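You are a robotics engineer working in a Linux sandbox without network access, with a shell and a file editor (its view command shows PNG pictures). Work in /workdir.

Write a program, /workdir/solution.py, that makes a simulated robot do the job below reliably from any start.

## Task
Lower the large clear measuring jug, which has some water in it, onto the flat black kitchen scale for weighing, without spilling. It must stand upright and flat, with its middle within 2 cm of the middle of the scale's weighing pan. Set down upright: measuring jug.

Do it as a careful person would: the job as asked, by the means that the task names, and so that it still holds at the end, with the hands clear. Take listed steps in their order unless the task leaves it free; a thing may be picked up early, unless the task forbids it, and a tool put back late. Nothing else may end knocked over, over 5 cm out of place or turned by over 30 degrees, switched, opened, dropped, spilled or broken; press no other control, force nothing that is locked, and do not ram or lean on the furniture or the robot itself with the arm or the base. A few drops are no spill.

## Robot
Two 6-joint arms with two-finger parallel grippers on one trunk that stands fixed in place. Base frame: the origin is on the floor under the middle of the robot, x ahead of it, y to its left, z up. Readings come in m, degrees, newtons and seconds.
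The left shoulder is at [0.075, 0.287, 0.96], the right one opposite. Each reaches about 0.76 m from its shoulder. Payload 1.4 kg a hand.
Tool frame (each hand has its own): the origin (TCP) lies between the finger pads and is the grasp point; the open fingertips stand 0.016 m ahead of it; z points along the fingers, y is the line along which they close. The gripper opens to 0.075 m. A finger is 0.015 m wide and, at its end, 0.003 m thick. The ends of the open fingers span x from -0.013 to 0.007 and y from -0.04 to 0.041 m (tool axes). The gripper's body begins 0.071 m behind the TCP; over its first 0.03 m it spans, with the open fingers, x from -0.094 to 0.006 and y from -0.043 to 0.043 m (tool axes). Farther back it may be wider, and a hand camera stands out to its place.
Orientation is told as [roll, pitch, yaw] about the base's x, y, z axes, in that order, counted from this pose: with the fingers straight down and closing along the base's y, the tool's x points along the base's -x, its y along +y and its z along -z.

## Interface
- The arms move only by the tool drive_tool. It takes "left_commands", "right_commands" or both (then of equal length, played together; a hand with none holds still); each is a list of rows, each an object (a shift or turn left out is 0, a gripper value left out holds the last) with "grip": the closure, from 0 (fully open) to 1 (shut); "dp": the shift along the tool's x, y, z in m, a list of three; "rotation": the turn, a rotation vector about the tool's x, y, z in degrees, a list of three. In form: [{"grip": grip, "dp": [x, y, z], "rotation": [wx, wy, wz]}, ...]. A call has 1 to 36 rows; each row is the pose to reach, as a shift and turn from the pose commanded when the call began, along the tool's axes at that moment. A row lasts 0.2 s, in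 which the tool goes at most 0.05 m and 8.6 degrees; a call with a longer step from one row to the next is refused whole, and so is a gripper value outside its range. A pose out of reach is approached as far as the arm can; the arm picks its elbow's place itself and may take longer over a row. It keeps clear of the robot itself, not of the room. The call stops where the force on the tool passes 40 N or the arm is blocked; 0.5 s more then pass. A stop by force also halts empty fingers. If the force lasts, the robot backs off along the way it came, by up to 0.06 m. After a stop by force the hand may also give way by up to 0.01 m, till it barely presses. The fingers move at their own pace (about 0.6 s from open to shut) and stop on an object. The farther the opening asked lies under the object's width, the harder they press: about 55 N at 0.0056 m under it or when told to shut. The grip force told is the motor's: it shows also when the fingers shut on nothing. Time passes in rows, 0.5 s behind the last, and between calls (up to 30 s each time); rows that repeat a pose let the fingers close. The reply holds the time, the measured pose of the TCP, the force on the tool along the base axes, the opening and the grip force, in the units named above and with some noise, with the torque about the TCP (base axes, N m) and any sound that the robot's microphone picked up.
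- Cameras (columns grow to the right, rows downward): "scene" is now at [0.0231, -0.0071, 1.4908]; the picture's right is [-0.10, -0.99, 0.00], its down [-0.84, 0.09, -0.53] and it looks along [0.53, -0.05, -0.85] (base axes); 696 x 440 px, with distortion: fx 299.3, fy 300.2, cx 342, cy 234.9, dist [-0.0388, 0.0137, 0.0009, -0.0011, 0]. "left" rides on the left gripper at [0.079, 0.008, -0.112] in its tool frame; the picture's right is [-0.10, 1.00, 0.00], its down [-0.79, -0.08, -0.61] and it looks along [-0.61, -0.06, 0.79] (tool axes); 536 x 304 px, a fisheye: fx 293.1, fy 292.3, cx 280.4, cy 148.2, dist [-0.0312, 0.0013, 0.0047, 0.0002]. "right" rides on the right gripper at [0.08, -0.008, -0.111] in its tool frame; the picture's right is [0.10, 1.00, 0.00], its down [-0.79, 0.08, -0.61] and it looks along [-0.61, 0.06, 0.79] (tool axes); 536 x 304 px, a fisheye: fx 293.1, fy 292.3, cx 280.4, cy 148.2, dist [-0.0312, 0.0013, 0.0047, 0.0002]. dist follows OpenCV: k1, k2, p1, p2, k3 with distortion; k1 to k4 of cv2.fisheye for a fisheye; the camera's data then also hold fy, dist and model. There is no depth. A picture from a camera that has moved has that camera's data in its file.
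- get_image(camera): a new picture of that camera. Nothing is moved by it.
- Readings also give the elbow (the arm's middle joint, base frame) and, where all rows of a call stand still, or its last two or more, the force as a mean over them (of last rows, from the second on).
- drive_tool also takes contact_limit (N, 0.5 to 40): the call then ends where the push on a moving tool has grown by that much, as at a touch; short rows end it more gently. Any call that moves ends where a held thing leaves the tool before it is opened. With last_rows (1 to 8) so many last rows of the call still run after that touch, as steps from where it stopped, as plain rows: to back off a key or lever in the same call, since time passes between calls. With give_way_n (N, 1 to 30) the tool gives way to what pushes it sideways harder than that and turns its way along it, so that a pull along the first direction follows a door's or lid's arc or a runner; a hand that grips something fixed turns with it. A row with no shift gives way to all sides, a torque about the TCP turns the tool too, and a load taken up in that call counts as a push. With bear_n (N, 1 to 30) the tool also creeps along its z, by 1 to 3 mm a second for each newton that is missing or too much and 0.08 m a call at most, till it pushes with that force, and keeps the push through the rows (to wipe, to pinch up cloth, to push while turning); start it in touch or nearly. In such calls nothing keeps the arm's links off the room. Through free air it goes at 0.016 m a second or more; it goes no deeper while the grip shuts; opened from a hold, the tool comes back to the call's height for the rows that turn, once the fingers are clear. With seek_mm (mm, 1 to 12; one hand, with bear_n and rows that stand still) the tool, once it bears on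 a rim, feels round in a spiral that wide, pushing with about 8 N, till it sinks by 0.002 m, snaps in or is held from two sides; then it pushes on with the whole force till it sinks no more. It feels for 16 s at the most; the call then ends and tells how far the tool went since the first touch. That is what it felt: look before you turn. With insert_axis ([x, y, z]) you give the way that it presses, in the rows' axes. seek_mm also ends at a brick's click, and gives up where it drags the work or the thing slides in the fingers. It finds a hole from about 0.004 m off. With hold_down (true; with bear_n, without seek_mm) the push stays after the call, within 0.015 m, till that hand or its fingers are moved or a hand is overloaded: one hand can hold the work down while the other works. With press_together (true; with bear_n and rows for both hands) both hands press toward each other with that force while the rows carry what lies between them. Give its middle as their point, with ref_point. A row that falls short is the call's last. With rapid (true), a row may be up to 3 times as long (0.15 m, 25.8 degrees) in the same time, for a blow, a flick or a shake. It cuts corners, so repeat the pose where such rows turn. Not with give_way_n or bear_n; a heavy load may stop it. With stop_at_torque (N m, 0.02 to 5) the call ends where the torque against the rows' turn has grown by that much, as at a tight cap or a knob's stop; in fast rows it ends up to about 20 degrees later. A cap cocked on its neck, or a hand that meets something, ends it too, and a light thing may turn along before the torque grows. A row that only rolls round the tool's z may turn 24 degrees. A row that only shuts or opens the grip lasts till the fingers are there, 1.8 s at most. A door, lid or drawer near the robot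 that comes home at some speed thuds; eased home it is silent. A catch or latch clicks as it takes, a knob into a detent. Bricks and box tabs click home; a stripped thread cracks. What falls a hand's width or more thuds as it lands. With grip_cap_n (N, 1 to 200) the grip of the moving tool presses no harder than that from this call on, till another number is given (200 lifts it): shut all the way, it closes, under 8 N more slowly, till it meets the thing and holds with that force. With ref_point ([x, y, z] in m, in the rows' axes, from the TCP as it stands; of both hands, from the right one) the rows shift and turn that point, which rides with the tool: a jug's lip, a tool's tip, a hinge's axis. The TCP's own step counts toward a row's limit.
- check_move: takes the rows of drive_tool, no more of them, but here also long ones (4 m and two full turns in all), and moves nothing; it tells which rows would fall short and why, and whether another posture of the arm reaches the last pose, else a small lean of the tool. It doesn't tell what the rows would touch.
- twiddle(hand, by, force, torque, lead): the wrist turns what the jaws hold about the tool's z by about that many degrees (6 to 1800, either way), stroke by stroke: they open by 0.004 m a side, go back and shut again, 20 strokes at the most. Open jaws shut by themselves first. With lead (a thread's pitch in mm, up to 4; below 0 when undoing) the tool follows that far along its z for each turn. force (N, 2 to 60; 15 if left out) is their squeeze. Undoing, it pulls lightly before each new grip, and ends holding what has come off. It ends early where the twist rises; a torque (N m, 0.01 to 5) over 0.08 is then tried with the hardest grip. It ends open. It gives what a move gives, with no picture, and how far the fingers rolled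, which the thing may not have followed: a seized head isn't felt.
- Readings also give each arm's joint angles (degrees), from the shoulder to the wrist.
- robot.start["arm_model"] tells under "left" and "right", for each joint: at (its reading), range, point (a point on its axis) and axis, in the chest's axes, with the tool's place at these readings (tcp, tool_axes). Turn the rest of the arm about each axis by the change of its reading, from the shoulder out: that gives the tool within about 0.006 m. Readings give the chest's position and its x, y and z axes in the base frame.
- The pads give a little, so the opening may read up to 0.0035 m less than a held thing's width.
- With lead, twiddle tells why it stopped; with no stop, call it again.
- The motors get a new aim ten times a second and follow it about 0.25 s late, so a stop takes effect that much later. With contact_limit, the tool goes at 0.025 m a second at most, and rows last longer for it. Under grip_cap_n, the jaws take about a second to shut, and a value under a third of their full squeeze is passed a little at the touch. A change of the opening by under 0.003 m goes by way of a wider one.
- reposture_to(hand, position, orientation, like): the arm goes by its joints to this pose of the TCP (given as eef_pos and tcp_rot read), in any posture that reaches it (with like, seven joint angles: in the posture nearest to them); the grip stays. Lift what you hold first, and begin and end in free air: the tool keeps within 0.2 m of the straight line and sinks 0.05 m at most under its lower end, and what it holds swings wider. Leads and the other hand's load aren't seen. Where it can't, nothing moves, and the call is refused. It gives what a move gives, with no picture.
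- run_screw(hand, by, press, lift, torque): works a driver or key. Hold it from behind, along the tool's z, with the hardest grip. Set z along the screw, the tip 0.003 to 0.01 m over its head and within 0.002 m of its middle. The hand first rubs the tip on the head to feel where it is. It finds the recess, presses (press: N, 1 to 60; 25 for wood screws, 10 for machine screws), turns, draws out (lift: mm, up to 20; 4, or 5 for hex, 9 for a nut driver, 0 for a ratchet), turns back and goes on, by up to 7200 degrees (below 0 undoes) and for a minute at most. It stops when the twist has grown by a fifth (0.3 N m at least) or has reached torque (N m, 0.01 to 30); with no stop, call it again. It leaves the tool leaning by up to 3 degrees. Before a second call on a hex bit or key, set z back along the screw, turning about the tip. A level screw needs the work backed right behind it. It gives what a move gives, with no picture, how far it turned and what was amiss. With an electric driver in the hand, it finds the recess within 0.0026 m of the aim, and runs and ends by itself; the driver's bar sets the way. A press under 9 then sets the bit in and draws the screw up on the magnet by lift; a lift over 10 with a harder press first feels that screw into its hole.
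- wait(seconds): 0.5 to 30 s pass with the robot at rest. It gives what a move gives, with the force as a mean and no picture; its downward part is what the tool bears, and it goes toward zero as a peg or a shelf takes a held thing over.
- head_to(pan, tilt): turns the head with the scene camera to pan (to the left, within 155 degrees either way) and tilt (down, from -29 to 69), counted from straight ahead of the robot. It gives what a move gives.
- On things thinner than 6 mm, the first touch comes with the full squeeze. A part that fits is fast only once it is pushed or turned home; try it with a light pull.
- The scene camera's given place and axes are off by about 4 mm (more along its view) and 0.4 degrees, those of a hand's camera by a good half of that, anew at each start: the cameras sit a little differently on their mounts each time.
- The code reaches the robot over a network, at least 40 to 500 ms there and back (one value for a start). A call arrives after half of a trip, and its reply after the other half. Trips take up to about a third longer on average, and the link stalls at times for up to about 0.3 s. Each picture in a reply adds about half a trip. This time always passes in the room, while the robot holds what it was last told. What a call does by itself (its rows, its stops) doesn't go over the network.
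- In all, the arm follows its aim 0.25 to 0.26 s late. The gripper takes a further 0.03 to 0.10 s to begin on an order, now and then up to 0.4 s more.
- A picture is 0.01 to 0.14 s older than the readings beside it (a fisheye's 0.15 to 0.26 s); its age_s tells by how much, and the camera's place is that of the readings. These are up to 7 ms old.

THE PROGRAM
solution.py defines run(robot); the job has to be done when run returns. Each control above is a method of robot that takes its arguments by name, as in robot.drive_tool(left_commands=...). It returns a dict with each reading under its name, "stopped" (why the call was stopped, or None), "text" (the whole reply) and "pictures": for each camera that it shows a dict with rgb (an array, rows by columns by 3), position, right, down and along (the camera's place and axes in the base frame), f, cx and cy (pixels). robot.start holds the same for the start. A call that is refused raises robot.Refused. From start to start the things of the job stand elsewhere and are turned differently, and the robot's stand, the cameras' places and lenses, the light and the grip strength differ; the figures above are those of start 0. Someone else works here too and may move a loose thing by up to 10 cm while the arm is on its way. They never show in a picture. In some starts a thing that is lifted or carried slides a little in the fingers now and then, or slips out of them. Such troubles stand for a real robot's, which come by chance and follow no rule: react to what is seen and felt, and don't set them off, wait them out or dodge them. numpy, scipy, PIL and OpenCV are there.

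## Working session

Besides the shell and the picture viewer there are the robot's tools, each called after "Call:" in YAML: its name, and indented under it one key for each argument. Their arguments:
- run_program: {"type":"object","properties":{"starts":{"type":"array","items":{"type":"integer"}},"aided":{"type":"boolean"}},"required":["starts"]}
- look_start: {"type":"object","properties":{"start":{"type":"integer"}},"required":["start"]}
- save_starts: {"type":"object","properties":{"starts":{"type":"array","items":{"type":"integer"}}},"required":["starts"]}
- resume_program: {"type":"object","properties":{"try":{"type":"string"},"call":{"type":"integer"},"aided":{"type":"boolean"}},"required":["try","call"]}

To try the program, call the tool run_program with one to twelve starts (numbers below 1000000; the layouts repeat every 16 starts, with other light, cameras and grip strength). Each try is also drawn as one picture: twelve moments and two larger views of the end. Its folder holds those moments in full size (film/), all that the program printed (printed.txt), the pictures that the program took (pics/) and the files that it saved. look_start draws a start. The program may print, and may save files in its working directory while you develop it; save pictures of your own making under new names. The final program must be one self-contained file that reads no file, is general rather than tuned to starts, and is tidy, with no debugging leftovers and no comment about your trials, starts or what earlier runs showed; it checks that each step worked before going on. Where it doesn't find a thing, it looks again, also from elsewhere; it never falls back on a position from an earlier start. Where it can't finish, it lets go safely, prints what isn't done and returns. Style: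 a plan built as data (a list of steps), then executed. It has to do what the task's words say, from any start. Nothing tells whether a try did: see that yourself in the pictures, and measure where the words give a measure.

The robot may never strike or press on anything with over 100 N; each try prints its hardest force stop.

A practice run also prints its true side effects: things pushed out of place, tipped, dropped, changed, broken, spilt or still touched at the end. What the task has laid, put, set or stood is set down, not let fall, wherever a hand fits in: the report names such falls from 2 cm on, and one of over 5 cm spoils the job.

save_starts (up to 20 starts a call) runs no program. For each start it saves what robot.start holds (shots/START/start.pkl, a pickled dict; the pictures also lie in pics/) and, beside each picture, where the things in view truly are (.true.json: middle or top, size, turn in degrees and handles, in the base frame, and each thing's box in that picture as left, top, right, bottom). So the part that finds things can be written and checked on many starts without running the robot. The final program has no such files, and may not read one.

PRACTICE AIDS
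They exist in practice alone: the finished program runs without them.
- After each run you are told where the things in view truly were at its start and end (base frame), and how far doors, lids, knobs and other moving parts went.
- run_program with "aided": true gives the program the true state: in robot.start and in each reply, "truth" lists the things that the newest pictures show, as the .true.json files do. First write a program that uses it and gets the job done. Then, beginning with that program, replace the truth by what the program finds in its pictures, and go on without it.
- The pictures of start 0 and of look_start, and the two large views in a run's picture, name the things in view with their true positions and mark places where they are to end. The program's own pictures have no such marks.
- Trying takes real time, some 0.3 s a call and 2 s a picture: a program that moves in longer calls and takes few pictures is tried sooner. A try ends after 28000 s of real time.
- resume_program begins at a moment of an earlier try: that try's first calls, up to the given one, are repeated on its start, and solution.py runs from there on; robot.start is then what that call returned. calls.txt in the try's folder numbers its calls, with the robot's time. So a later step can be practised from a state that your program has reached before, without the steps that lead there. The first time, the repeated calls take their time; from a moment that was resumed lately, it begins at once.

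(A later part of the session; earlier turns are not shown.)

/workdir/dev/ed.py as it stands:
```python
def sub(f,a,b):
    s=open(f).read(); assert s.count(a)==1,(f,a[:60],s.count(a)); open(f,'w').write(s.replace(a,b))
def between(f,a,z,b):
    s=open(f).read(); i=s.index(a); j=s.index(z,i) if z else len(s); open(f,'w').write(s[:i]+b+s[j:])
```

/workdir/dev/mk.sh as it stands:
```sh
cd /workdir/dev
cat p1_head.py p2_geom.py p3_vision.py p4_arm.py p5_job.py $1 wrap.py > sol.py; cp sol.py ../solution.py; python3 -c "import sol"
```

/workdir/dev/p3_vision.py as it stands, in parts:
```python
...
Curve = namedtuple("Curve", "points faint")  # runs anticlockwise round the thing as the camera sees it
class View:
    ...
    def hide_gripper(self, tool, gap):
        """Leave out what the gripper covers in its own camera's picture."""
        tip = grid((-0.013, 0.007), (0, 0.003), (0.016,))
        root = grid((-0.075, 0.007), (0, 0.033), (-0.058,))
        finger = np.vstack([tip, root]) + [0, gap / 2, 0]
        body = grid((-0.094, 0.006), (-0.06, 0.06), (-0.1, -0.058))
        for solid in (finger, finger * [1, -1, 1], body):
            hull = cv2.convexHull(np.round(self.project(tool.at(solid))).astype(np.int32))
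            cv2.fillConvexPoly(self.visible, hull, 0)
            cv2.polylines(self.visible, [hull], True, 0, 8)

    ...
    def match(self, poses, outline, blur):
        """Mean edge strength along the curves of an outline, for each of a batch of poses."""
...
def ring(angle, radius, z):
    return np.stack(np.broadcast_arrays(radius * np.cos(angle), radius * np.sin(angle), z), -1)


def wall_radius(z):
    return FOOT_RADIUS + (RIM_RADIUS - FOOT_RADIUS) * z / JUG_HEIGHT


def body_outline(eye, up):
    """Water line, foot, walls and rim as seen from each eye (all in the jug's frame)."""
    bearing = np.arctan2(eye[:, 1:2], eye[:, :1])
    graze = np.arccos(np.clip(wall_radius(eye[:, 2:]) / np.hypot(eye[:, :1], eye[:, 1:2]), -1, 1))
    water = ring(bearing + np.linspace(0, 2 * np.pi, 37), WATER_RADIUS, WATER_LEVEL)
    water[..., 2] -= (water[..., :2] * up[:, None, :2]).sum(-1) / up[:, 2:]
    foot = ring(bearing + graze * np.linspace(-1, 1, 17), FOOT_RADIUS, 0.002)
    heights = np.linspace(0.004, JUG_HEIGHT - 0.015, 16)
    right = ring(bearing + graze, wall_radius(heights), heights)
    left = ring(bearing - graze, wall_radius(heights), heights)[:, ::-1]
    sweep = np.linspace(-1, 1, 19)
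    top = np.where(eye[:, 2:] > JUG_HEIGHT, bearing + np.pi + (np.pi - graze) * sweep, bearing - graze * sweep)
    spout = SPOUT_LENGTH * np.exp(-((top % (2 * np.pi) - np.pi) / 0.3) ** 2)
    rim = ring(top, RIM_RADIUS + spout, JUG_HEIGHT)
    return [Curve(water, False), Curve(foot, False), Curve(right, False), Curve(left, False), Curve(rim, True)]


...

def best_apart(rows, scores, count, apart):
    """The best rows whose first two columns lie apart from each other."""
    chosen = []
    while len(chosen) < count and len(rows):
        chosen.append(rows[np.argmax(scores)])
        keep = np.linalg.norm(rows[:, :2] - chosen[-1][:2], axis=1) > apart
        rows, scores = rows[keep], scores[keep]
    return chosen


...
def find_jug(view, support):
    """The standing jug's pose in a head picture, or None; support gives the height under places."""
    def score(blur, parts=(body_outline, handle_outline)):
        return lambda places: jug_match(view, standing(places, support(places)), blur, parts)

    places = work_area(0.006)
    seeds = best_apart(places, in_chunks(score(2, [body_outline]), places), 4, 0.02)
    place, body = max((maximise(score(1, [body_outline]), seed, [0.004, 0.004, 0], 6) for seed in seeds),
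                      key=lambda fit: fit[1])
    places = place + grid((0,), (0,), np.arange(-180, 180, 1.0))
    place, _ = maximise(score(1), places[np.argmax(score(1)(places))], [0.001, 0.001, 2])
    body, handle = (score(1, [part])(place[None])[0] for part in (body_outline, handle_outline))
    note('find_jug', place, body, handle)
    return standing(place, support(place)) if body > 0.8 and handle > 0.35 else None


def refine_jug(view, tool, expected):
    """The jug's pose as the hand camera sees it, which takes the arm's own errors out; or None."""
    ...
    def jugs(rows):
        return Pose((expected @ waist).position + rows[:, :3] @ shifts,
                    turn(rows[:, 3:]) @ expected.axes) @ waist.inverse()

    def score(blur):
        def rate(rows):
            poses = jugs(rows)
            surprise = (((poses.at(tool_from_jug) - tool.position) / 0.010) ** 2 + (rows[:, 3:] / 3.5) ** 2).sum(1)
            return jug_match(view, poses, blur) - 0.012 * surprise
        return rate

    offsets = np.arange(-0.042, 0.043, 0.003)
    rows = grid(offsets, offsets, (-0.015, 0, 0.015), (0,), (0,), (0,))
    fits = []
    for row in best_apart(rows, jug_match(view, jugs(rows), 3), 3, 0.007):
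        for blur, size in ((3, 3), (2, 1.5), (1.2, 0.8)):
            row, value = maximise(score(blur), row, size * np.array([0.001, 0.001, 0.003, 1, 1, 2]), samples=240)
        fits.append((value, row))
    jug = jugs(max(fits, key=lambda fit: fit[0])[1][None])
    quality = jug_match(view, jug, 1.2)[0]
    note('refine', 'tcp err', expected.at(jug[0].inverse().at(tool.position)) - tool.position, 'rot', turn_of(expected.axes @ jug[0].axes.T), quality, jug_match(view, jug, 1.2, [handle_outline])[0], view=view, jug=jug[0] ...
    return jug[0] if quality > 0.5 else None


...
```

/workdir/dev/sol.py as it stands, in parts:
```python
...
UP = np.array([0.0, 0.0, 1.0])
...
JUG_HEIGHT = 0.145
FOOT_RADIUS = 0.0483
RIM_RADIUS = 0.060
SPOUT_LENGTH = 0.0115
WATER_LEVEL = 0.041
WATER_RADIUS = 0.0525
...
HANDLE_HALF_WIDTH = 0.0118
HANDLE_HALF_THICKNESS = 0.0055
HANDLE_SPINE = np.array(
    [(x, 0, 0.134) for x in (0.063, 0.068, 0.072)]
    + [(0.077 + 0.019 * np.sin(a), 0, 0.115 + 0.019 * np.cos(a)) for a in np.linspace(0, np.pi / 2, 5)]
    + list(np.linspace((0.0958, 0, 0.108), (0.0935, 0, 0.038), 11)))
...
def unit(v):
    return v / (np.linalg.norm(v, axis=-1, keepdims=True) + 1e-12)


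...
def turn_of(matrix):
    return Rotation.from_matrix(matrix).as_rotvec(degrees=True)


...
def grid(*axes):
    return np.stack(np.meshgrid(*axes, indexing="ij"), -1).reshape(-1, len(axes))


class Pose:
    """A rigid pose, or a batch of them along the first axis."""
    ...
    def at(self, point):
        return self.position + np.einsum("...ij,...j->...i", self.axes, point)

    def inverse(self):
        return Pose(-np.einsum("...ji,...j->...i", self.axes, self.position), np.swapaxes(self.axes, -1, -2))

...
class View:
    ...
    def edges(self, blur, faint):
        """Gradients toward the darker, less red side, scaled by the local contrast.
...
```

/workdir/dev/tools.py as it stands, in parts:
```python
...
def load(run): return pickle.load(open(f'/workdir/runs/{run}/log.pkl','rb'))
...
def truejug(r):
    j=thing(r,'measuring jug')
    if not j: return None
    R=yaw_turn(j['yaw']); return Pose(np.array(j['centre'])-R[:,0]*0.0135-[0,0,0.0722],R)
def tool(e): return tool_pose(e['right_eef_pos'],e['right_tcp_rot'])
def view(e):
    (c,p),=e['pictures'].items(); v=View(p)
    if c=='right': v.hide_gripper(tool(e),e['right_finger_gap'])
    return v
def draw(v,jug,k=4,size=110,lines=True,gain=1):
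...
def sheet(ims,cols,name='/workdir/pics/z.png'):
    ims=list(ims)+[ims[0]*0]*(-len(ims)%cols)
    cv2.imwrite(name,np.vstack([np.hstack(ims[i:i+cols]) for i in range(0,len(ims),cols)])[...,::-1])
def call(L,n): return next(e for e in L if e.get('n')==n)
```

```bash
cd /workdir/dev; cat p4_arm.py p5_job.py
```

```text
# ---------------------------------------------------------------- arm

class Setback(Exception):
    """A step did not work out."""


class Arm:
    """One arm: where it is told to be, where it reads to be, and what it can reach."""

    OPEN = 0.075
    COMFORT = np.array([(10, 10), (8, 8), (0, 0), (25, 10), (22, 22), (22, 22), (22, 22)])  # degrees off joint ends

    def __init__(self, robot, side):
        self.robot, self.side = robot, side
        self.readings = robot.start
        self.model = {name: np.array(value, float) for name, value in robot.start["arm_model"][side].items()}
        self.chest = Pose(robot.start["chest position"], np.transpose(robot.start["chest axes"]))
        self.command = self.pose

    @property
    def pose(self):
        return tool_pose(self.readings[f"{self.side}_eef_pos"], self.readings[f"{self.side}_tcp_rot"])

    @property
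    def gap(self):
        return self.readings[f"{self.side}_finger_gap"]

    @property
    def squeeze(self):
        return self.readings[f"{self.side}_grip_force"]

    def _forward(self, angles):
        """The tool's pose at these joint angles, and its Jacobian."""
        link, axes, points = self.chest, [], []
        for axis, point, angle in zip(self.model["axis"], self.model["point"], angles - self.model["at"]):
            axes.append(link.axes @ axis)
            points.append(link.at(point))
            rotation = turn(axis * angle)
            link = link @ Pose(point - rotation @ point, rotation)
        tool = link @ Pose(self.model["tcp"], self.model["tool_axes"].T)
        return tool, np.hstack([np.cross(axes, tool.position - points), axes]).T

    def leeway(self, target, margins=COMFORT):
        """Degrees that the tightest joint has to spare at this pose; below 0 where it is out of easy reach."""
        low, high = self.model["range"].T
        weights = np.array([1, 1, 1, 0.2, 0.2, 0.2])
        angles = (low + high) / 2
        for _ in range(40):
            tool, jacobian = self._forward(angles)
            error = weights * np.r_[target.position - tool.position, np.radians(turn_of(target.axes @ tool.axes.T))]
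            if np.linalg.norm(error) < 5e-4:
                return (np.c_[angles - low, high - angles] - margins)[high > low].min()
            jacobian = weights[:, None] * jacobian
            step = np.degrees(jacobian.T @ np.linalg.solve(jacobian @ jacobian.T + 1e-4 * np.eye(6), error))
            angles = np.clip(angles + step * min(1, 20 / np.abs(step).max()), low, high)
        return -90.0

    def _drive(self, rows, **options):
        self.readings = self.robot.drive_tool(**{f"{self.side}_commands": rows}, **options)
        stopped = self.readings["stopped"]
        if not stopped and "out of reach" in self.readings["text"]:
            stopped = "the arm fell short of its aim"
        if stopped:
            self.command = self.pose
        return stopped

    def follow(self, path, speed=0.2, spin=35, rest=1):
        """Command the tool through the poses of a path (m/s, degrees/s); gives the reason if it was stopped."""
        poses = [self.command]
        for goal in path:
            start = poses[-1]
            count = max(1, int(np.ceil(5 * max(start.distance(goal) / speed, start.angle(goal) / spin))))
            poses += [start.toward(goal, (i + 1) / count) for i in range(count)]
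        if any(self.leeway(pose, margins=0) < 0 for pose in poses[1:]):
            return "the way leads out of the arm's reach"
        poses = poses[1:] + poses[-1:] * rest
        for first in range(0, len(poses), 36):
            batch = poses[first:first + 36]
            steps = [self.command.inverse() @ pose for pose in batch]
            self.command = batch[-1]
            stopped = self._drive([{"dp": s.position.tolist(), "rotation": turn_of(s.axes).tolist()} for s in steps])
            if stopped:
                return stopped
        return None

    def move(self, *path, **pace):
        stopped = self.follow(path, **pace)
        if stopped:
            raise Setback(stopped)

    def steer(self, target, share=1.0, **pace):
        """Move by what the reading lacks to the target, which makes up for the sag of the soft joints."""
        now = self.pose
        wanted = now.toward(target, share)
        command = Pose(self.command.position + wanted.position - now.position,
                       wanted.axes @ now.axes.T @ self.command.axes)
        if command.distance(wanted) > 0.06 or command.angle(wanted) > 12:
            raise Setback("the arm does not follow")
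        self.move(command, **pace)

    def settle(self, target, tolerance=0.002, attempts=4, **pace):
        for _ in range(attempts):
            if self.pose.distance(target) < tolerance:
                break
            self.steer(target, 0.8, **pace)

    def set_gap(self, gap, rows=1):
        """Open or close the fingers, spread over so many rows."""
        for _ in range(3):
            gaps = np.linspace(self.gap, gap, rows + 1)[1:]
            if not self._drive([{"grip": float(np.clip(1 - g / self.OPEN, 0, 1))} for g in gaps]):
                break


# ---------------------------------------------------------------- the job

PARKED = {"left": pointing([0.22, 0.45, 1.03], 0, 90), "right": pointing([0.34, -0.45, 1.03], 10, 55)}
TRAVEL_Z = TABLE_Z + 0.24
GRIP = pointing([0.083, 0, 0.122], 180, 25)  # in the jug's frame: the pads cover the bend of the handle
STANDOFF = np.array([0.075, 0, 0])
CARRY_HEIGHT = 0.034


def astride(skew, back=0.0):
    """In the jug's frame: the fingers either side of the handle's middle, or that far back from it."""
    return pointing([HANDLE_X, 0, 0.085] + yaw_turn(skew) @ [back, 0, back / 6], 180 + skew, 38)


class Job:
    def __init__(self, robot):
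        self.robot = robot
        self.arm = Arm(robot, "right")
        self.scale = self.jug = self.in_hand = None

    def picture(self, camera):
        return View(self.robot.get_image(camera=camera)["pictures"][camera])

    def support(self, places):
        on_scale = np.all(np.abs(self.scale.inverse().at(places * [1, 1, 0])[..., :2]) < SCALE_HALF, axis=-1)
        return TABLE_Z + SCALE_HEIGHT * on_scale

    def clear_view(self):
        Arm(self.robot, "left").move(PARKED["left"])
        self.arm.move(PARKED["right"])
        self.robot.head_to(pan=-3, tilt=51)

    def survey(self):
        view = self.picture("scene")
        self.scale = find_scale(view)
        if self.scale is None:
            raise Setback("no scale")
        self.jug = find_jug(view, self.support)
        if self.jug is None:
            raise Setback("no jug")

    def confirm_jug(self):
        jug = find_jug(self.picture("scene"), self.support)
        if jug is None or jug.distance(self.jug) > 0.008 or jug.angle(self.jug) > 8:
            raise Setback("the jug is no longer where it was")

    def sight(self):
        view = self.picture(self.arm.side)
        view.hide_gripper(self.arm.pose, self.arm.gap)
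        jug = refine_jug(view, self.arm.pose, self.jug)
        if jug is None:
            raise Setback("the hand camera does not see the jug")
        return jug

    def go_before(self, tool):
        if self.arm.pose.distance(tool) > 0.06:
            above = [*tool.position[:2], TRAVEL_Z]
            options = (Pose(above, tool.toward(PARKED["right"], share).axes) for share in np.linspace(0.2, 1, 5))
            self.arm.move(next(pose for pose in options if self.arm.leeway(pose) > 0))
            self.confirm_jug()
        self.arm.move(tool, speed=0.12, rest=2)
        self.confirm_jug()

    def grip_leeway(self, jug):
        return min(self.arm.leeway(jug @ pose) for pose in (astride(0, 0.065), GRIP.shifted(0.05 * UP)))

    def turn_handle(self):
        swings = sorted(range(-180, 180, 4), key=abs)
        if self.grip_leeway(self.jug) > 0:
            return
        swing = max(swings, key=lambda s: min(10, self.grip_leeway(self.jug @ standing([0, 0, s], 0))) - 0.05 * abs(s))
        skew = next((s for s in swings if min(self.arm.leeway(self.jug @ astride(s, b)) for b in (0, 0.065)) > -5), None)
        note('swing', swing, 'skew', skew)
        self.go_before(self.jug @ astride(skew, 0.065))
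        seen = self.sight()
        jug = self.jug.shifted(seen.at(astride(0).position) - self.jug.at(astride(0).position))
        self.arm.set_gap(0.046)
        self.arm.move(jug @ astride(skew, 0.035), speed=0.06)
        self.arm.steer(jug @ astride(skew), speed=0.05)
        self.arm.set_gap(0.030, rows=3)
        path = [jug @ standing([0, 0, swing * t], 0) @ astride(skew * (1 - t)) for t in np.linspace(0, 1, 9)[1:]]
        self.arm.move(*path, speed=0.03, spin=15)
        self.arm.set_gap(0.046)
        self.arm.move(jug @ standing([0, 0, swing], 0) @ astride(0, 0.065), speed=0.08)
        self.arm.set_gap(Arm.OPEN)
        self.survey()

    def grip_handle(self):
        self.go_before(self.jug @ astride(0, 0.065))
        seen = self.sight()
        self.arm.move(seen @ GRIP.shifted([0.04, 0, 0]), speed=0.06, rest=2)
        self.sight()
        self.arm.set_gap(0.05)
        self.arm.steer(seen @ GRIP, speed=0.03)
        self.arm.settle(seen @ GRIP, speed=0.03)
        self.picture("scene"); self.picture("right")
        note('grip at', (seen.inverse() @ self.arm.pose).position)
        self.in_hand = self.arm.pose.inverse() @ self.jug
        self.arm.set_gap(0.02, rows=5)
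        self.arm.set_gap(0)
        self.picture("right")

    def lift(self):
        target = self.jug.shifted(CARRY_HEIGHT * UP) @ self.in_hand.inverse()
        self.arm.settle(target, 0.004, 6, speed=0.03)
        self.picture("right"); self.picture("scene")

    def goal(self, yaw):
        return Pose(self.scale.at(PAN_MIDDLE), yaw_turn(yaw)) @ Pose(-JUG_MIDDLE)

    def carry(self):
        yaws = self.jug.yaw + np.arange(-80, 81, 5)
        self.yaw = max(yaws, key=lambda y: min(30, self.arm.leeway(self.goal(y).shifted(0.05 * UP) @ GRIP)) - 0.2 * abs(y - self.jug.yaw))
        start = self.jug.shifted(CARRY_HEIGHT * UP)
        end = self.goal(self.yaw).shifted((CARRY_HEIGHT - SCALE_HEIGHT) * UP)
        count = int(np.ceil(start.distance(end) / 0.05))
        for i in range(count):
            self.arm.steer(start.toward(end, (i + 1) / count) @ self.in_hand.inverse(), speed=0.06, spin=15)
            if i % 2 or i == count - 1:
                self.picture("right"); self.picture("scene")
        self.arm.settle(end @ self.in_hand.inverse(), 0.003, speed=0.03)

    def set_down(self):
        target = self.goal(self.yaw) @ self.in_hand.inverse()
        self.arm.steer(target, speed=0.02)
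        self.arm.steer(target.shifted(-0.005 * UP), speed=0.02)
        self.arm.move(self.arm.command.toward(target, 0.5), speed=0.02)
        self.arm.move(target, speed=0.02)
        self.picture("right"); self.picture("scene")

    def let_go(self):
        self.arm.set_gap(0.03, rows=5)
        self.arm.set_gap(0.05)
        back = self.arm.command.shifted(yaw_turn(self.yaw) @ STANDOFF)
        self.arm.move(back, speed=0.06)
        self.arm.set_gap(Arm.OPEN)
        self.picture("right")
        self.arm.move(back.shifted([-0.05, -0.05, 0.1]), PARKED["right"])
        self.picture("scene")


def run(robot):
    job = Job(robot)
    try:
        for step in (job.clear_view, job.survey, job.turn_handle, job.grip_handle, job.lift, job.carry, job.set_down, job.let_go):
            print('==', step.__name__)
            step()
    except Setback as e:
        print('SETBACK', e)
        job.picture("right"); job.picture("scene")
```

```bash
cd /workdir/dev; cat wrap.py tools.py ed.py e3.py; ls /workdir/runs; nproc
```

```text
# ---- development logging
import pickle as _pk
np.set_printoptions(precision=4, suppress=True, linewidth=200)
LOG = []
def note(*a, **k):
    print('   #', *[round(float(x), 3) if isinstance(x, (float, np.floating)) else x for x in a])
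    LOG.append(dict(call='note', args=[x for x in a if not isinstance(x, Pose)], **{n: (v.position, v.axes) for n, v in k.items() if isinstance(v, Pose)}))
class _Spy:
    def __init__(s, r): s._r = r; s.start = r.start; s.Refused = r.Refused; s.last = r.start; s.n = 0
    def __getattr__(s, name):
        def f(**k):
            r = getattr(s._r, name)(**k); s.n += 1
            if 'time' in r: s.last = r
            l = s.last
            e = {a: b for a, b in l.items() if a not in ('pictures', 'text', 'arm_model')}; e.update({a: b for a, b in r.items()}); e.update(call=name, kw=k, n=s.n); LOG.append(e)
            j = [t for t in r.get('truth') or [] if t['name'] == 'measuring jug']
            j = (j[0]['centre'], j[0]['yaw'], j[0]['tilt']) if j else ''
            h = 'left' if 'left_commands' in k else 'right'
            snd = [x for x in r['text'].split('\n') if 'sound' in x or 'heard' in x]
            if name in ('drive_tool', 'wait'): print(' ', s.n, h[0], l['time'], l[h + '_eef_pos'], l[h + '_tcp_rot'], 'F', l[h + '_wrist_force'], 'g', l[h + '_finger_gap'], l[h + '_grip_force'], j, r['stopped'] or '', *snd)
            else: print(' ', s.n, name, *k.values())
            return r
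        return f
_run = run
def run(robot):
    import io, contextlib, traceback
    out = io.StringIO()
    with contextlib.redirect_stdout(out):
        try: _run(_Spy(robot))
        except Exception: print('CRASH', traceback.format_exc().replace('\n  ', '\n'))
    open('trace.txt', 'w').write(out.getvalue()); _pk.dump(LOG, open('log.pkl', 'wb'))
    print('\n'.join(l for l in out.getvalue().split('\n') if l[:1] not in ' ='))
from sol import *
import sol, pickle, glob, json
def load(run): return pickle.load(open(f'/workdir/runs/{run}/log.pkl','rb'))
def thing(r,n):
    return next((t for t in r.get('truth') or [] if t['name']==n),None)
def truejug(r):
    j=thing(r,'measuring jug')
    if not j: return None
    R=yaw_turn(j['yaw']); return Pose(np.array(j['centre'])-R[:,0]*0.0135-[0,0,0.0722],R)
def tool(e): return tool_pose(e['right_eef_pos'],e['right_tcp_rot'])
def view(e):
    (c,p),=e['pictures'].items(); v=View(p)
    if c=='right': v.hide_gripper(tool(e),e['right_finger_gap'])
    return v
def draw(v,jug,k=4,size=110,lines=True,gain=1):
    J=Pose(jug.position[None],jug.axes[None]); eye=J.inverse().at(v.position)
    P=np.concatenate([v.pixels(J,c.points)[0] for f in (body_outline,handle_outline) for c in f(eye,UP[None])]); o=(P.min(0)+P.max(0))/2-size/2
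    im=cv2.warpAffine(v.rgb,np.float32([[k,0,-o[0]*k],[0,k,-o[1]*k]]),(round(size*k),)*2,flags=cv2.INTER_CUBIC)
    if gain!=1: im=(im-np.median(im))*gain+128
    im=im.clip(0,255).astype('u1')
    if lines:
        for q in P: cv2.circle(im,tuple(np.round((q-o)*k).astype(int)),1,(255,0,0),-1)
    return im[::-1,::-1].copy() if v.fisheye else im
def sheet(ims,cols,name='/workdir/pics/z.png'):
    ims=list(ims)+[ims[0]*0]*(-len(ims)%cols)
    cv2.imwrite(name,np.vstack([np.hstack(ims[i:i+cols]) for i in range(0,len(ims),cols)])[...,::-1])
def call(L,n): return next(e for e in L if e.get('n')==n)
def sub(f,a,b):
    s=open(f).read(); assert s.count(a)==1,(f,a[:60],s.count(a)); open(f,'w').write(s.replace(a,b))
def between(f,a,z,b):
    s=open(f).read(); i=s.index(a); j=s.index(z,i) if z else len(s); open(f,'w').write(s[:i]+b+s[j:])

def tilt_now(job):
    return [t for t in job.arm.readings['truth'] if t['name']=='measuring jug'][0]['tilt']
def run(robot):
    global GRIP
    job=Job(robot); arm=job.arm
    job.clear_view(); job.survey(); job.turn_handle()
    for x,z,dip in CANDS:
        G=pointing([x,0,z],180,dip)
        job.survey()
        arm.move(job.jug@astride(0,0.065),speed=0.1,rest=2)
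        seen=job.sight()
        arm.move(seen@G.shifted([0.03,0,0]),speed=0.06)
        arm.set_gap(0.04)
        arm.steer(seen@G,speed=0.03); arm.settle(seen@G,0.0015,speed=0.03)
        at=(seen.inverse()@arm.pose).position
        arm.set_gap(0.02,rows=5); arm.set_gap(0)
        c0=arm.command; p0=arm.pose
        arm.settle(p0.shifted(0.03*UP),0.004,5,speed=0.03)
        t0=tilt_now(job); res=[(round(arm.squeeze),t0)]
        job.picture('right')
        for cap in (45,37,30,24,19,15,11):
            if tilt_now(job)>9: break
            arm._drive([{'grip':1}]*5,grip_cap_n=cap); res.append((round(arm.squeeze),tilt_now(job)))
        print('G',(x,z,dip),at,res)
        arm._drive([{'grip':1}],grip_cap_n=200)
        arm.move(c0,speed=0.02)
        arm.set_gap(0.03,rows=5); arm.set_gap(0.075)
        arm.move(seen@G.shifted([0.06,0,0]),speed=0.06)
CANDS=[(0.083,0.122,25),(0.083,0.112,25),(0.080,0.130,25),(0.076,0.124,25),(0.076,0.112,25),(0.076,0.095,25),(0.078,0.132,10),(0.078,0.120,35),(0.078,0.108,35),(0.080,0.112,45)]
002_start6
003_start0
004_start0
005_start0
005_start10
005_start13
005_start4
007_start0
007_start10
007_start4
008_start1
008_start6
2
```

```bash
cd /workdir/dev; cat > /tmp/a.py <<'E'
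import sys; sys.path.insert(0,'/workdir/dev')
from tools import *
for run in ['007_start0','007_start10','008_start1','008_start6']:
    L=load(run)
    print(run,[(e['n'],list(e['pictures'])[0][0]) for e in L if e['call']=='get_image'])
E
python3 /tmp/a.py; grep -h "^G\|refine" /workdir/runs/008_start1/trace.txt | cut -c1-200;  grep -h "^G\|refine" /workdir/runs/008_start6/trace.txt | cut -c1-200
```

```text
007_start0 [(4, 's'), (6, 's'), (8, 's'), (9, 'r'), (18, 's'), (20, 's'), (21, 'r'), (23, 'r'), (26, 's'), (27, 'r'), (30, 'r'), (35, 'r'), (36, 's'), (39, 'r'), (40, 's'), (43, 'r'), (44, 's'), (47, 'r'), (48, 's'), (50, 'r'), (51, 's'), (60, 'r'), (61, 's'), (66, 'r'), (68, 's')]
007_start10 [(4, 's'), (6, 's'), (8, 's'), (9, 'r'), (18, 's'), (20, 's'), (21, 'r'), (23, 'r'), (27, 's'), (28, 'r'), (31, 'r'), (35, 'r'), (36, 's'), (39, 'r'), (40, 's'), (43, 'r'), (44, 's'), (47, 'r'), (48, 's'), (51, 'r'), (52, 's'), (54, 'r'), (55, 's'), (57, 'r'), (58, 's')]
008_start1 [(4, 's'), (6, 's'), (8, 's'), (9, 'r'), (18, 's'), (19, 's'), (21, 'r'), (35, 'r'), (41, 's'), (43, 'r'), (53, 'r'), (61, 's'), (63, 'r'), (74, 'r'), (82, 's'), (84, 'r'), (96, 'r'), (109, 's'), (111, 'r'), (123, 'r'), (136, 's'), (138, 'r'), (149, 'r'), (162, 's'), (164, 'r'), (178, 'r'), (186, 's'), (188, 'r'), (198, 'r'), (207, 's'), (209, 'r')]
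008_start6 [(4, 's'), (6, 's'), (8, 's'), (9, 'r'), (18, 's'), (19, 's'), (21, 'r'), (35, 'r'), (48, 's'), (50, 'r'), (63, 'r'), (76, 's'), (78, 'r'), (90, 'r'), (103, 's'), (105, 'r'), (119, 'r'), (125, 's'), (127, 'r'), (139, 'r'), (145, 's'), (147, 'r'), (159, 'r'), (165, 's'), (167, 'r'), (179, 'r'), (185, 's'), (187, 'r'), (198, 'r'), (211, 's'), (213, 'r'), (225, 'r'), (238, 's'), (240, 'r'), (252, 'r')]
   # refine tcp err [-0.0059  0.0016 -0.0052] rot [-4.9789  4.3826  0.3332] 1.05 1.278
   # refine tcp err [-0.0077  0.0033 -0.0022] rot [-5.8468  4.8702 -1.1182] 0.947 1.029
G (0.083, 0.122, 25) [0.0827 0.0035 0.1241] [(58, 14)]
   # refine tcp err [-0.0058  0.002  -0.0056] rot [-4.4743  4.7234 -0.4958] 1.079 1.016
G (0.083, 0.112, 25) [ 0.0827 -0.0004  0.1108] [(58, 1), (58, 1), (36, 17)]
   # refine tcp err [-0.0066  0.0031 -0.0003] rot [-6.4407  5.2312 -0.5178] 0.975 1.095
G (0.08, 0.13, 25) [ 0.0788 -0.0001  0.1303] [(58, 8), (58, 8), (36, 14)]
   # refine tcp err [-0.0095 -0.0044 -0.0087] rot [-1.2584  5.1641 -1.0595] 0.996 1.035
G (0.076, 0.124, 25) [ 0.0762 -0.0008  0.1245] [(58, 2), (58, 2), (36, 2), (30, 2), (24, 2), (18, 2), (18, 2), (12, 18)]
   # refine tcp err [-0.008  -0.0062 -0.0119] rot [-0.1791  5.2424 -0.6846] 0.979 0.648
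G (0.076, 0.112, 25) [ 0.076  -0.      0.1128] [(57, 1), (56, 1), (37, 1), (30, 1), (24, 1), (18, 1), (18, 1), (12, 1)]
   # refine tcp err [-0.0093 -0.0078 -0.0113] rot [-0.1284  4.9965 -1.1112] 0.935 0.657
G (0.076, 0.095, 25) [ 0.0762 -0.0009  0.0955] [(56, 1), (56, 1), (36, 1), (30, 1), (24, 1), (18, 1), (18, 1), (13, 1)]
   # refine tcp err [-0.0081 -0.01   -0.0101] rot [ 1.0289  4.8325 -0.5223] 0.876 0.863
G (0.078, 0.132, 10) [ 0.0772 -0.0009  0.1333] [(58, 3), (58, 3), (36, 12)]
   # refine tcp err [-0.0106 -0.0075 -0.0059] rot [-0.5445  5.0784 -1.9901] 0.888 0.787
G (0.078, 0.12, 35) [0.0779 0.0001 0.1211] [(57, 1), (57, 1), (33, 11)]
   # refine tcp err [-0.0032  0.0012  0.0167] rot [1.7074 2.9256 2.0179] 0.697 0.759
   # refine tcp err [0.002  0.0075 0.0058] rot [-4.4368 -0.1349  0.6743] 1.017 0.921
   # refine tcp err [ 0.0035 -0.0055  0.0069] rot [-0.6546  0.09    1.163 ] 0.914 0.759
G (0.083, 0.122, 25) [0.0827 0.0019 0.1244] [(48, 1), (49, 1), (31, 2), (31, 2), (25, 2), (20, 2), (16, 3), (11, 10)]
   # refine tcp err [ 0.0035 -0.0046  0.0031] rot [0.1003 0.2012 0.6751] 0.945 0.741
G (0.083, 0.112, 25) [0.0828 0.0002 0.113 ] [(48, 4), (48, 4), (30, 4), (31, 4), (25, 4), (21, 3), (15, 4), (10, 4)]
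   # refine tcp err [ 0.0045 -0.0072  0.0093] rot [-1.61    0.1851  1.5725] 0.944 0.683
G (0.08, 0.13, 25) [ 0.081  -0.0009  0.1295] [(49, 2), (49, 2), (30, 2), (31, 2), (25, 2), (20, 2), (16, 8), (10, 20)]
   # refine tcp err [0.0054 0.0076 0.0134] rot [-6.9472  2.6797  0.5042] 1.02 0.367
G (0.076, 0.124, 25) [ 0.0757 -0.0008  0.1235] [(49, 15)]
   # refine tcp err [0.0025 0.006  0.0119] rot [-6.4293  1.6041  0.1567] 1.133 0.869
G (0.076, 0.112, 25) [ 0.0748 -0.0002  0.1121] [(47, 14)]
   # refine tcp err [0.0016 0.0021 0.0101] rot [-4.9743  1.9842 -0.1885] 1.104 0.917
G (0.076, 0.095, 25) [ 0.0759 -0.0012  0.0948] [(50, 10)]
   # refine tcp err [0.0061 0.0084 0.0153] rot [-8.0636  1.9261  1.3034] 1.13 0.644
G (0.078, 0.132, 10) [0.079  0.0001 0.1324] [(49, 13)]
   # refine tcp err [ 0.0029 -0.0013 -0.0052] rot [ 0.9258 -0.836   0.7267] 1.082 0.694
G (0.078, 0.12, 35) [ 0.0783 -0.0003  0.1204] [(48, 5), (48, 5), (31, 5), (30, 5), (25, 5), (20, 5), (15, 6), (10, 19)]
   # refine tcp err [ 0.0026 -0.0013 -0.0068] rot [ 1.5583 -1.0744  1.6819] 1.078 0.673
G (0.078, 0.108, 35) [0.0779 0.0006 0.1087] [(48, 1), (48, 1), (31, 1), (31, 1), (26, 1), (20, 1), (16, 2), (10, 2)]
   # refine tcp err [ 0.0018  0.0013 -0.0028] rot [-0.0805 -0.5573  0.9288] 1.084 0.768
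G (0.08, 0.112, 45) [0.08   0.0009 0.1121] [(47, 14)]
```

```bash
cd /workdir/dev; cat > /tmp/a.py <<'E'
import sys; sys.path.insert(0,'/workdir/dev')
from tools import *
L=load('007_start0')
ims=[]
for n in (21,23,27,35,50,60):
    ims.append(cv2.resize(call(L,n)['pictures']['right']['rgb'][::-1,::-1].copy(),None,fx=1.4,fy=1.4,interpolation=cv2.INTER_CUBIC))
sheet(ims,2)
E
python3 /tmp/a.py
```

```text
(no output)
```

View /workdir/pics/z.png

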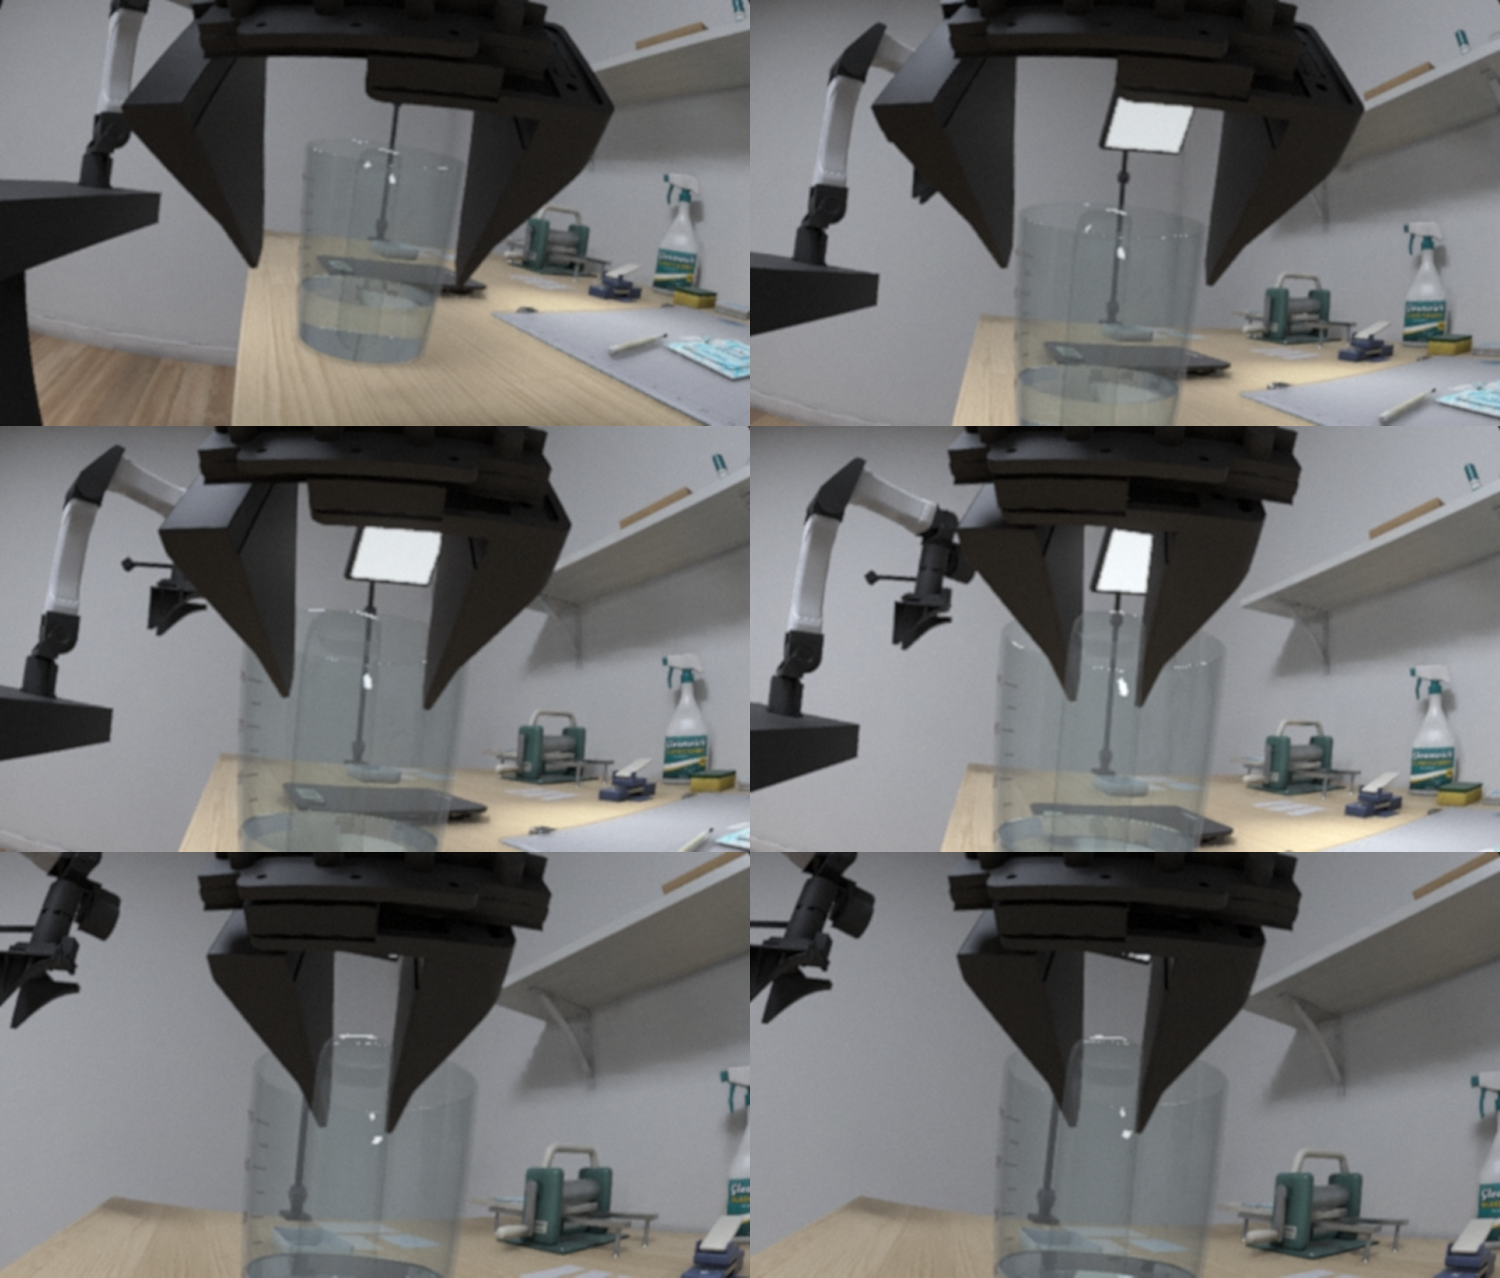

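```bash
cd /workdir/dev; cat > /tmp/a.py <<'E'
import sys; sys.path.insert(0,'/workdir/dev')
from tools import *
ims=[];ed=[]
for run,n in (('008_start6',127),('008_start1',21),('007_start0',27)):
    L=load(run); e=call(L,n); v=view(e)
    c=v.rgb[::-1,::-1][74:304,150:380]
    ims.append(cv2.resize(((c-110)*2.2+128).clip(0,255).astype('u1'),None,fx=2.3,fy=2.3,interpolation=cv2.INTER_CUBIC))
    g=v.edges(1.2,True)[::-1,::-1][74:304,150:380]
    hsv=np.dstack([(np.degrees(np.arctan2(g[...,1],g[...,0]))%360/2),np.full(g.shape[:2],255),(np.linalg.norm(g,axis=2)*130).clip(0,255)]).astype('u1')
    ed.append(cv2.resize(cv2.cvtColor(hsv,cv2.COLOR_HSV2RGB),None,fx=2.3,fy=2.3,interpolation=cv2.INTER_CUBIC))
    print([(t['name'],t.get('boxes') or t.get('box')) for t in e['truth']])
print(e['truth'][0])
sheet(ims+ed,3)
E
python3 /tmp/a.py
```

```text
[('measuring jug', None), ('kitchen scale pan', None), ('wax pick', None), ('paper star', None), ('kitchen scale tare button', None), ('christmas card', None), ('card front', None), ('ribbon bow', None), ('ribbon bow', None), ('pick cap', None), ('kitchen scale', None), ('tweezer grip', None), ('tweezers', None), ('nozzle cap', None)]
[('measuring jug', None), ('kitchen scale pan', None), ('wax pick', None), ('kitchen scale tare button', None), ('kitchen scale', None), ('christmas card', None), ('card front', None), ('ribbon bow', None), ('ribbon bow', None), ('tweezer grip', None), ('tweezers', None)]
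[('measuring jug', None), ('kitchen scale pan', None), ('kitchen scale tare button', None), ('wax pick', None), ('kitchen scale', None), ('christmas card', None), ('ribbon bow', None), ('card front', None), ('ribbon bow', None)]
{'name': 'measuring jug', 'centre': [0.458, -0.144, 0.852], 'size': [0.173, 0.12, 0.145], 'yaw': -108.0, 'tilt': 0, 'foot_top_z': [0.78, 0.925], 'handles': [[0.433, -0.22, 0.86]]}
```

View /workdir/pics/z.png

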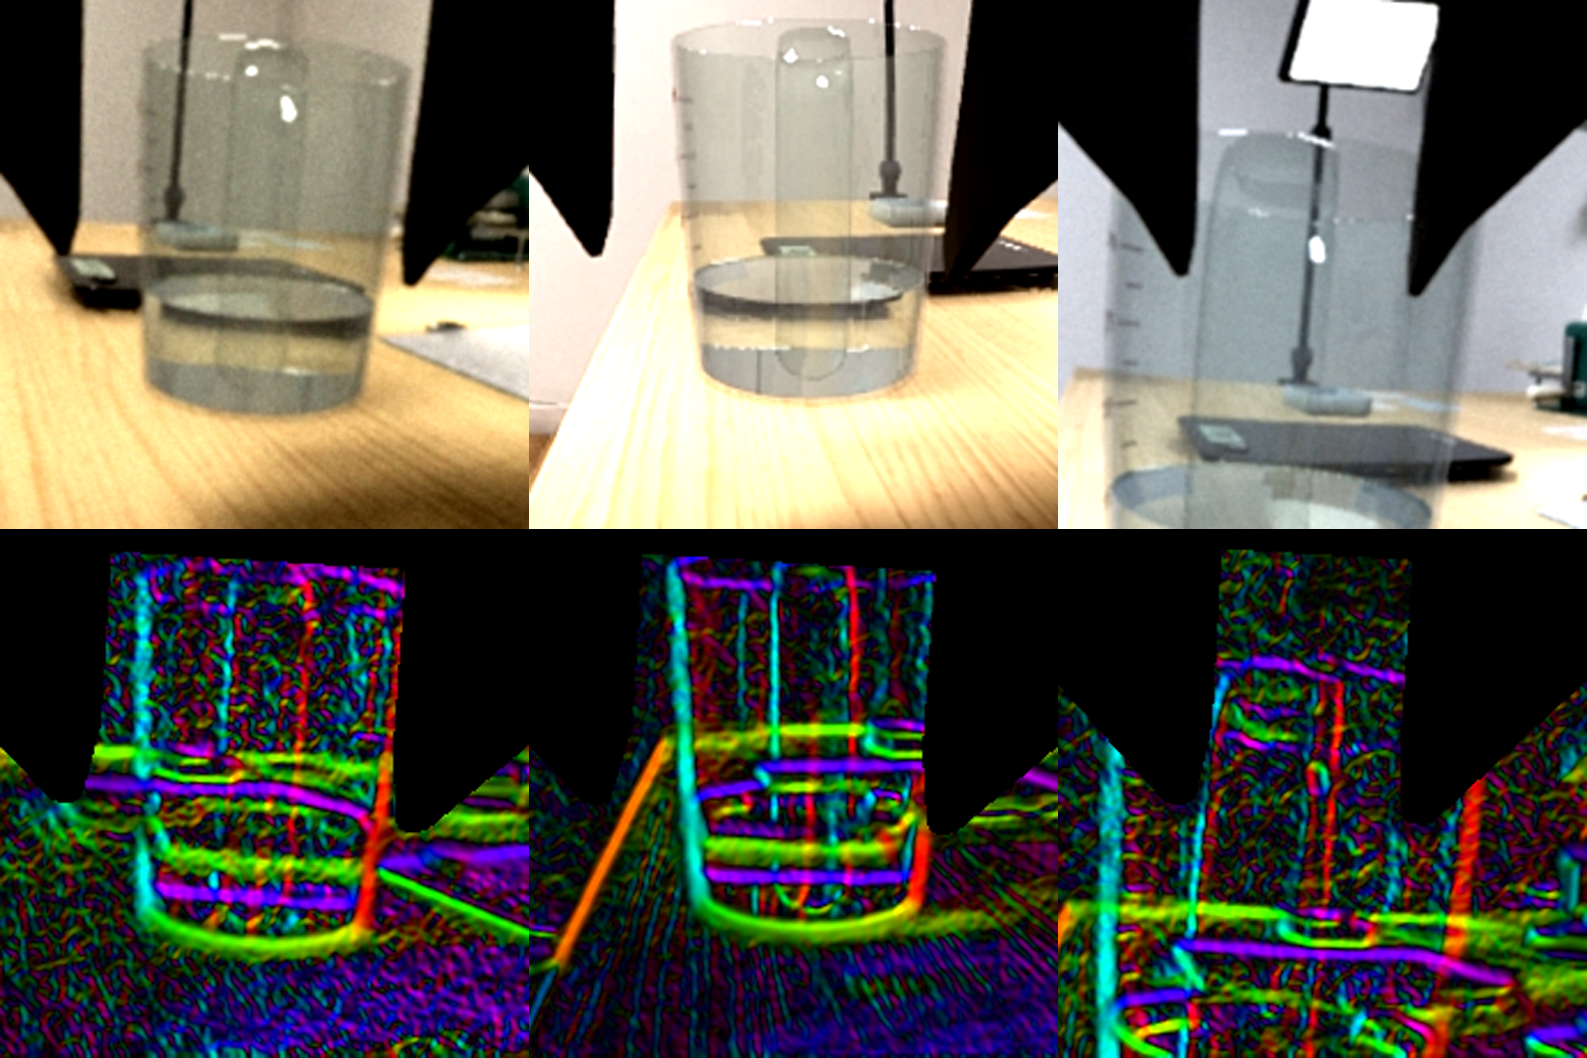

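```bash
cd /workdir/dev; cp p3_vision.py p3_old.py; cat > /tmp/e.py <<'E'
import sys; sys.path.insert(0,'/workdir/dev')
from ed import *
f='p3_vision.py'
sub(f,"body = grid((-0.094, 0.006), (-0.06, 0.06), (-0.1, -0.058))","body = grid((-0.094, 0.006), (-0.06, 0.06), (-0.1, -0.06))")
between(f,"def body_outline(eye, up):","def best_apart",'''def outlook(eye):
    """The bearing of each eye from the jug's axis, and how far round the wall it sees to either side."""
    graze = np.arccos(np.clip(wall_radius(eye[:, 2:]) / np.hypot(eye[:, :1], eye[:, 1:2]), -1, 1))
    return np.arctan2(eye[:, 1:2], eye[:, :1]), graze


def water(eye):
    return [Curve(ring(outlook(eye)[0] + np.linspace(0, 2 * np.pi, 37), WATER_RADIUS, WATER_LEVEL), False)]


def foot(eye):
    bearing, graze = outlook(eye)
    return [Curve(ring(bearing + graze * np.linspace(-1, 1, 17), FOOT_RADIUS, 0.002), False)]


def walls(eye):
    bearing, graze = outlook(eye)
    heights = np.linspace(0.004, JUG_HEIGHT - 0.01, 19)
    return [Curve(ring(bearing + side * graze, wall_radius(heights), heights)[:, ::side], False) for side in (1, -1)]


def rim(eye):
    bearing, graze = outlook(eye)
    sweep = np.linspace(-1, 1, 19)
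    return [Curve(ring(arc, RIM_RADIUS + SPOUT_LENGTH * np.exp(-((arc % (2 * np.pi) - np.pi) / 0.3) ** 2), JUG_HEIGHT), True)
            for arc in (bearing + np.pi + (np.pi - graze) * sweep, bearing - graze * sweep)]


def handle(eye):
    """The two edges of the handle, a bent bar of oval section."""
    across = np.array([0.0, 1.0, 0.0])
    face = np.cross(unit(np.gradient(HANDLE_SPINE, axis=0)), across)
    ray = eye[:, None] - HANDLE_SPINE
    mix = unit(np.stack([HANDLE_HALF_WIDTH * (ray * face).sum(-1), -HANDLE_HALF_THICKNESS * ray[..., 1]], -1))
    edge = HANDLE_HALF_WIDTH * mix[..., :1] * across + HANDLE_HALF_THICKNESS * mix[..., 1:] * face
    return [Curve((HANDLE_SPINE + edge)[:, ::-1], True), Curve(HANDLE_SPINE - edge, True)]


BODY = (water, foot, walls, rim)
PROFILE = (foot, walls, rim, handle)


def jug_match(view, jugs, blur, parts):
    """How well a batch of jug poses explains the picture, going by these parts of the jug."""
    eye = jugs.inverse().at(view.position)
    return view.match(jugs, [curve for part in parts for curve in part(eye)], blur)


''')
s=open(f).read()
s=s.replace("def score(blur, parts=(body_outline, handle_outline)):","def score(blur, parts=BODY + (handle,)):").replace("[body_outline]","BODY")
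s=s.replace("body, handle = (score(1, [part])(place[None])[0] for part in (body_outline, handle_outline))","body, bar = (score(1, parts)(place[None])[0] for parts in (BODY, [handle]))").replace("place, body, handle)","place, body, bar)").replace("and handle > 0.35","and bar > 0.35")
s=s.replace("jug_match(view, poses, blur) -","jug_match(view, poses, blur, PROFILE) -").replace("jugs(rows), 3)","jugs(rows), 3, PROFILE)").replace("jug_match(view, jug, 1.2)[0]","jug_match(view, jug, 1.2, PROFILE)[0]").replace("[handle_outline]","[handle]")
open(f,'w').write(s)
sub('tools.py',"for f in (body_outline,handle_outline) for c in f(eye,UP[None])])","for f in BODY+(handle,) for c in f(eye)])")
E
python3 /tmp/e.py; sh mk.sh
cat > t7.py <<'E'
from tools import *
import time
sol.note=lambda *a,**k:None
def cases(runs):
    for run in runs:
        L=load(run); last=None
        for e in L:
            if e['call']=='get_image': last=e
            if e['call']=='note' and e['args'][0]=='refine':
                yield run,last,Pose(*e['expected'])
if __name__=='__main__':
    ims=[]
    for run,e,ex in cases(['007_start0','007_start10','008_start1','008_start6']):
        v=view(e); t=time.time(); ex=truejug(e)
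        j=refine_jug(v,tool(e),ex); J=Pose(j.position[None],j.axes[None])
        print(run,e['n'],(1000*(ex.at(j.inverse().at(tool(e).position))-tool(e).position)).round(1),turn_of(ex.axes@j.axes.T).round(1),np.round([jug_match(v,J,1.2,[p])[0] for p in PROFILE],2),round(time.time()-t,1))
        ims.append(draw(v,j,1.2,210,gain=2))
    sheet(ims,7)
E
python3 t7.py
```

```text
007_start0 9 [-2.4 -6.6  3. ] [-2.1 -2.7  1.2] [2.38 1.42 1.04 1.24] 0.5
007_start0 21 [-3.  -7.2  3.9] [-2.2 -2.4  1.4] [2.36 1.35 0.99 1.03] 0.5
007_start0 23 [ -4.7 -13.1  -2. ] [-0.7 -3.5  0.8] [0.   1.22 1.14 1.16] 0.5
007_start10 9 [-3.7 -4.   0.1] [-1.6 -2.5  0.8] [2.36 1.26 0.63 1.12] 0.5
007_start10 21 [-3.2 -4.3 -0.9] [-1.7 -3.2  1.8] [2.12 1.23 0.8  1.15] 0.5
007_start10 23 [-7.  -7.7 -0.4] [-1.9 -3.1  0.7] [0.   0.93 0.86 1.06] 0.5
008_start1 9 [-3.2  1.7 -8.9] [-3.7  4.1  0.7] [2.44 0.98 0.85 1.28] 0.5
008_start1 21 [-4.6  1.1 -7.7] [-3.9  4.6 -0.6] [2.42 1.06 0.73 1.04] 0.5
008_start1 43 [ -3.3   0.8 -10. ] [-3.   4.5 -0.2] [2.41 1.11 1.06 1.04] 0.5
008_start1 63 [-5.   0.8 -7.9] [-3.7  4.7 -0.4] [2.43 1.08 0.66 1.1 ] 0.5
008_start1 84 [-6.4  0.3 -8.9] [-2.9  5.4 -1.4] [2.34 1.34 0.72 0.98] 0.4
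008_start1 111 [ -3.5   1.2 -10.8] [-2.3  4.7 -0.2] [2.47 1.16 0.99 0.6 ] 0.4
008_start1 138 [-5.4  1.9 -8.3] [-3.3  4.8 -0.9] [2.42 1.16 0.98 0.66] 0.5
008_start1 164 [-4.3  1.  -7.6] [-3.7  4.8 -0.8] [2.39 1.06 0.47 0.84] 0.5
008_start1 188 [ -2.7   0.9 -10.7] [-2.8  4.4 -0.3] [2.44 1.11 0.59 1.08] 0.5
008_start1 209 [-6.8 -1.5 -7.3] [-3.5  5.1 -1. ] [2.37 0.64 0.   0.8 ] 0.5
008_start6 9 [-0.2 -4.  -2.5] [-0.8 -0.3  0.2] [2.27 1.44 1.03 0.98] 0.5
008_start6 21 [-0.1 -3.5 -2.1] [-0.8 -0.2  0.3] [2.35 1.32 0.95 0.82] 0.5
008_start6 50 [ 0.3 -5.8 -2.7] [-0.6 -0.  -0.2] [2.3  1.46 1.07 0.79] 0.5
008_start6 78 [-0.7 -5.3 -2.4] [-0.7 -0.2 -0.3] [2.31 1.3  1.04 0.75] 0.5
008_start6 105 [-0.1 -7.4 -3.5] [-0.2 -0.6  0.5] [2.37 1.49 1.05 0.55] 0.4
008_start6 127 [-1.4 -6.2 -1.9] [-0.7 -0.3  0.2] [2.34 1.25 0.89 1.04] 0.4
008_start6 147 [-0.6 -6.9 -2.8] [-0.4 -0.2  0.1] [2.34 1.41 0.91 1.09] 0.4
008_start6 167 [-0.8 -7.3 -6.1] [ 0.8 -0.8  0.1] [2.35 1.47 0.96 0.82] 0.4
008_start6 187 [-1.2 -6.8 -3.6] [ 0.1 -0.4 -0.2] [2.36 1.53 1.06 0.71] 0.5
008_start6 213 [-1.8 -4.  -3.2] [-0.1 -0.4  0.3] [2.32 1.35 0.9  0.62] 0.5
008_start6 240 [-2.4 -3.9 -2.3] [-0.6 -0.5 -0.2] [2.39 1.43 0.94 0.8 ] 0.5
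```

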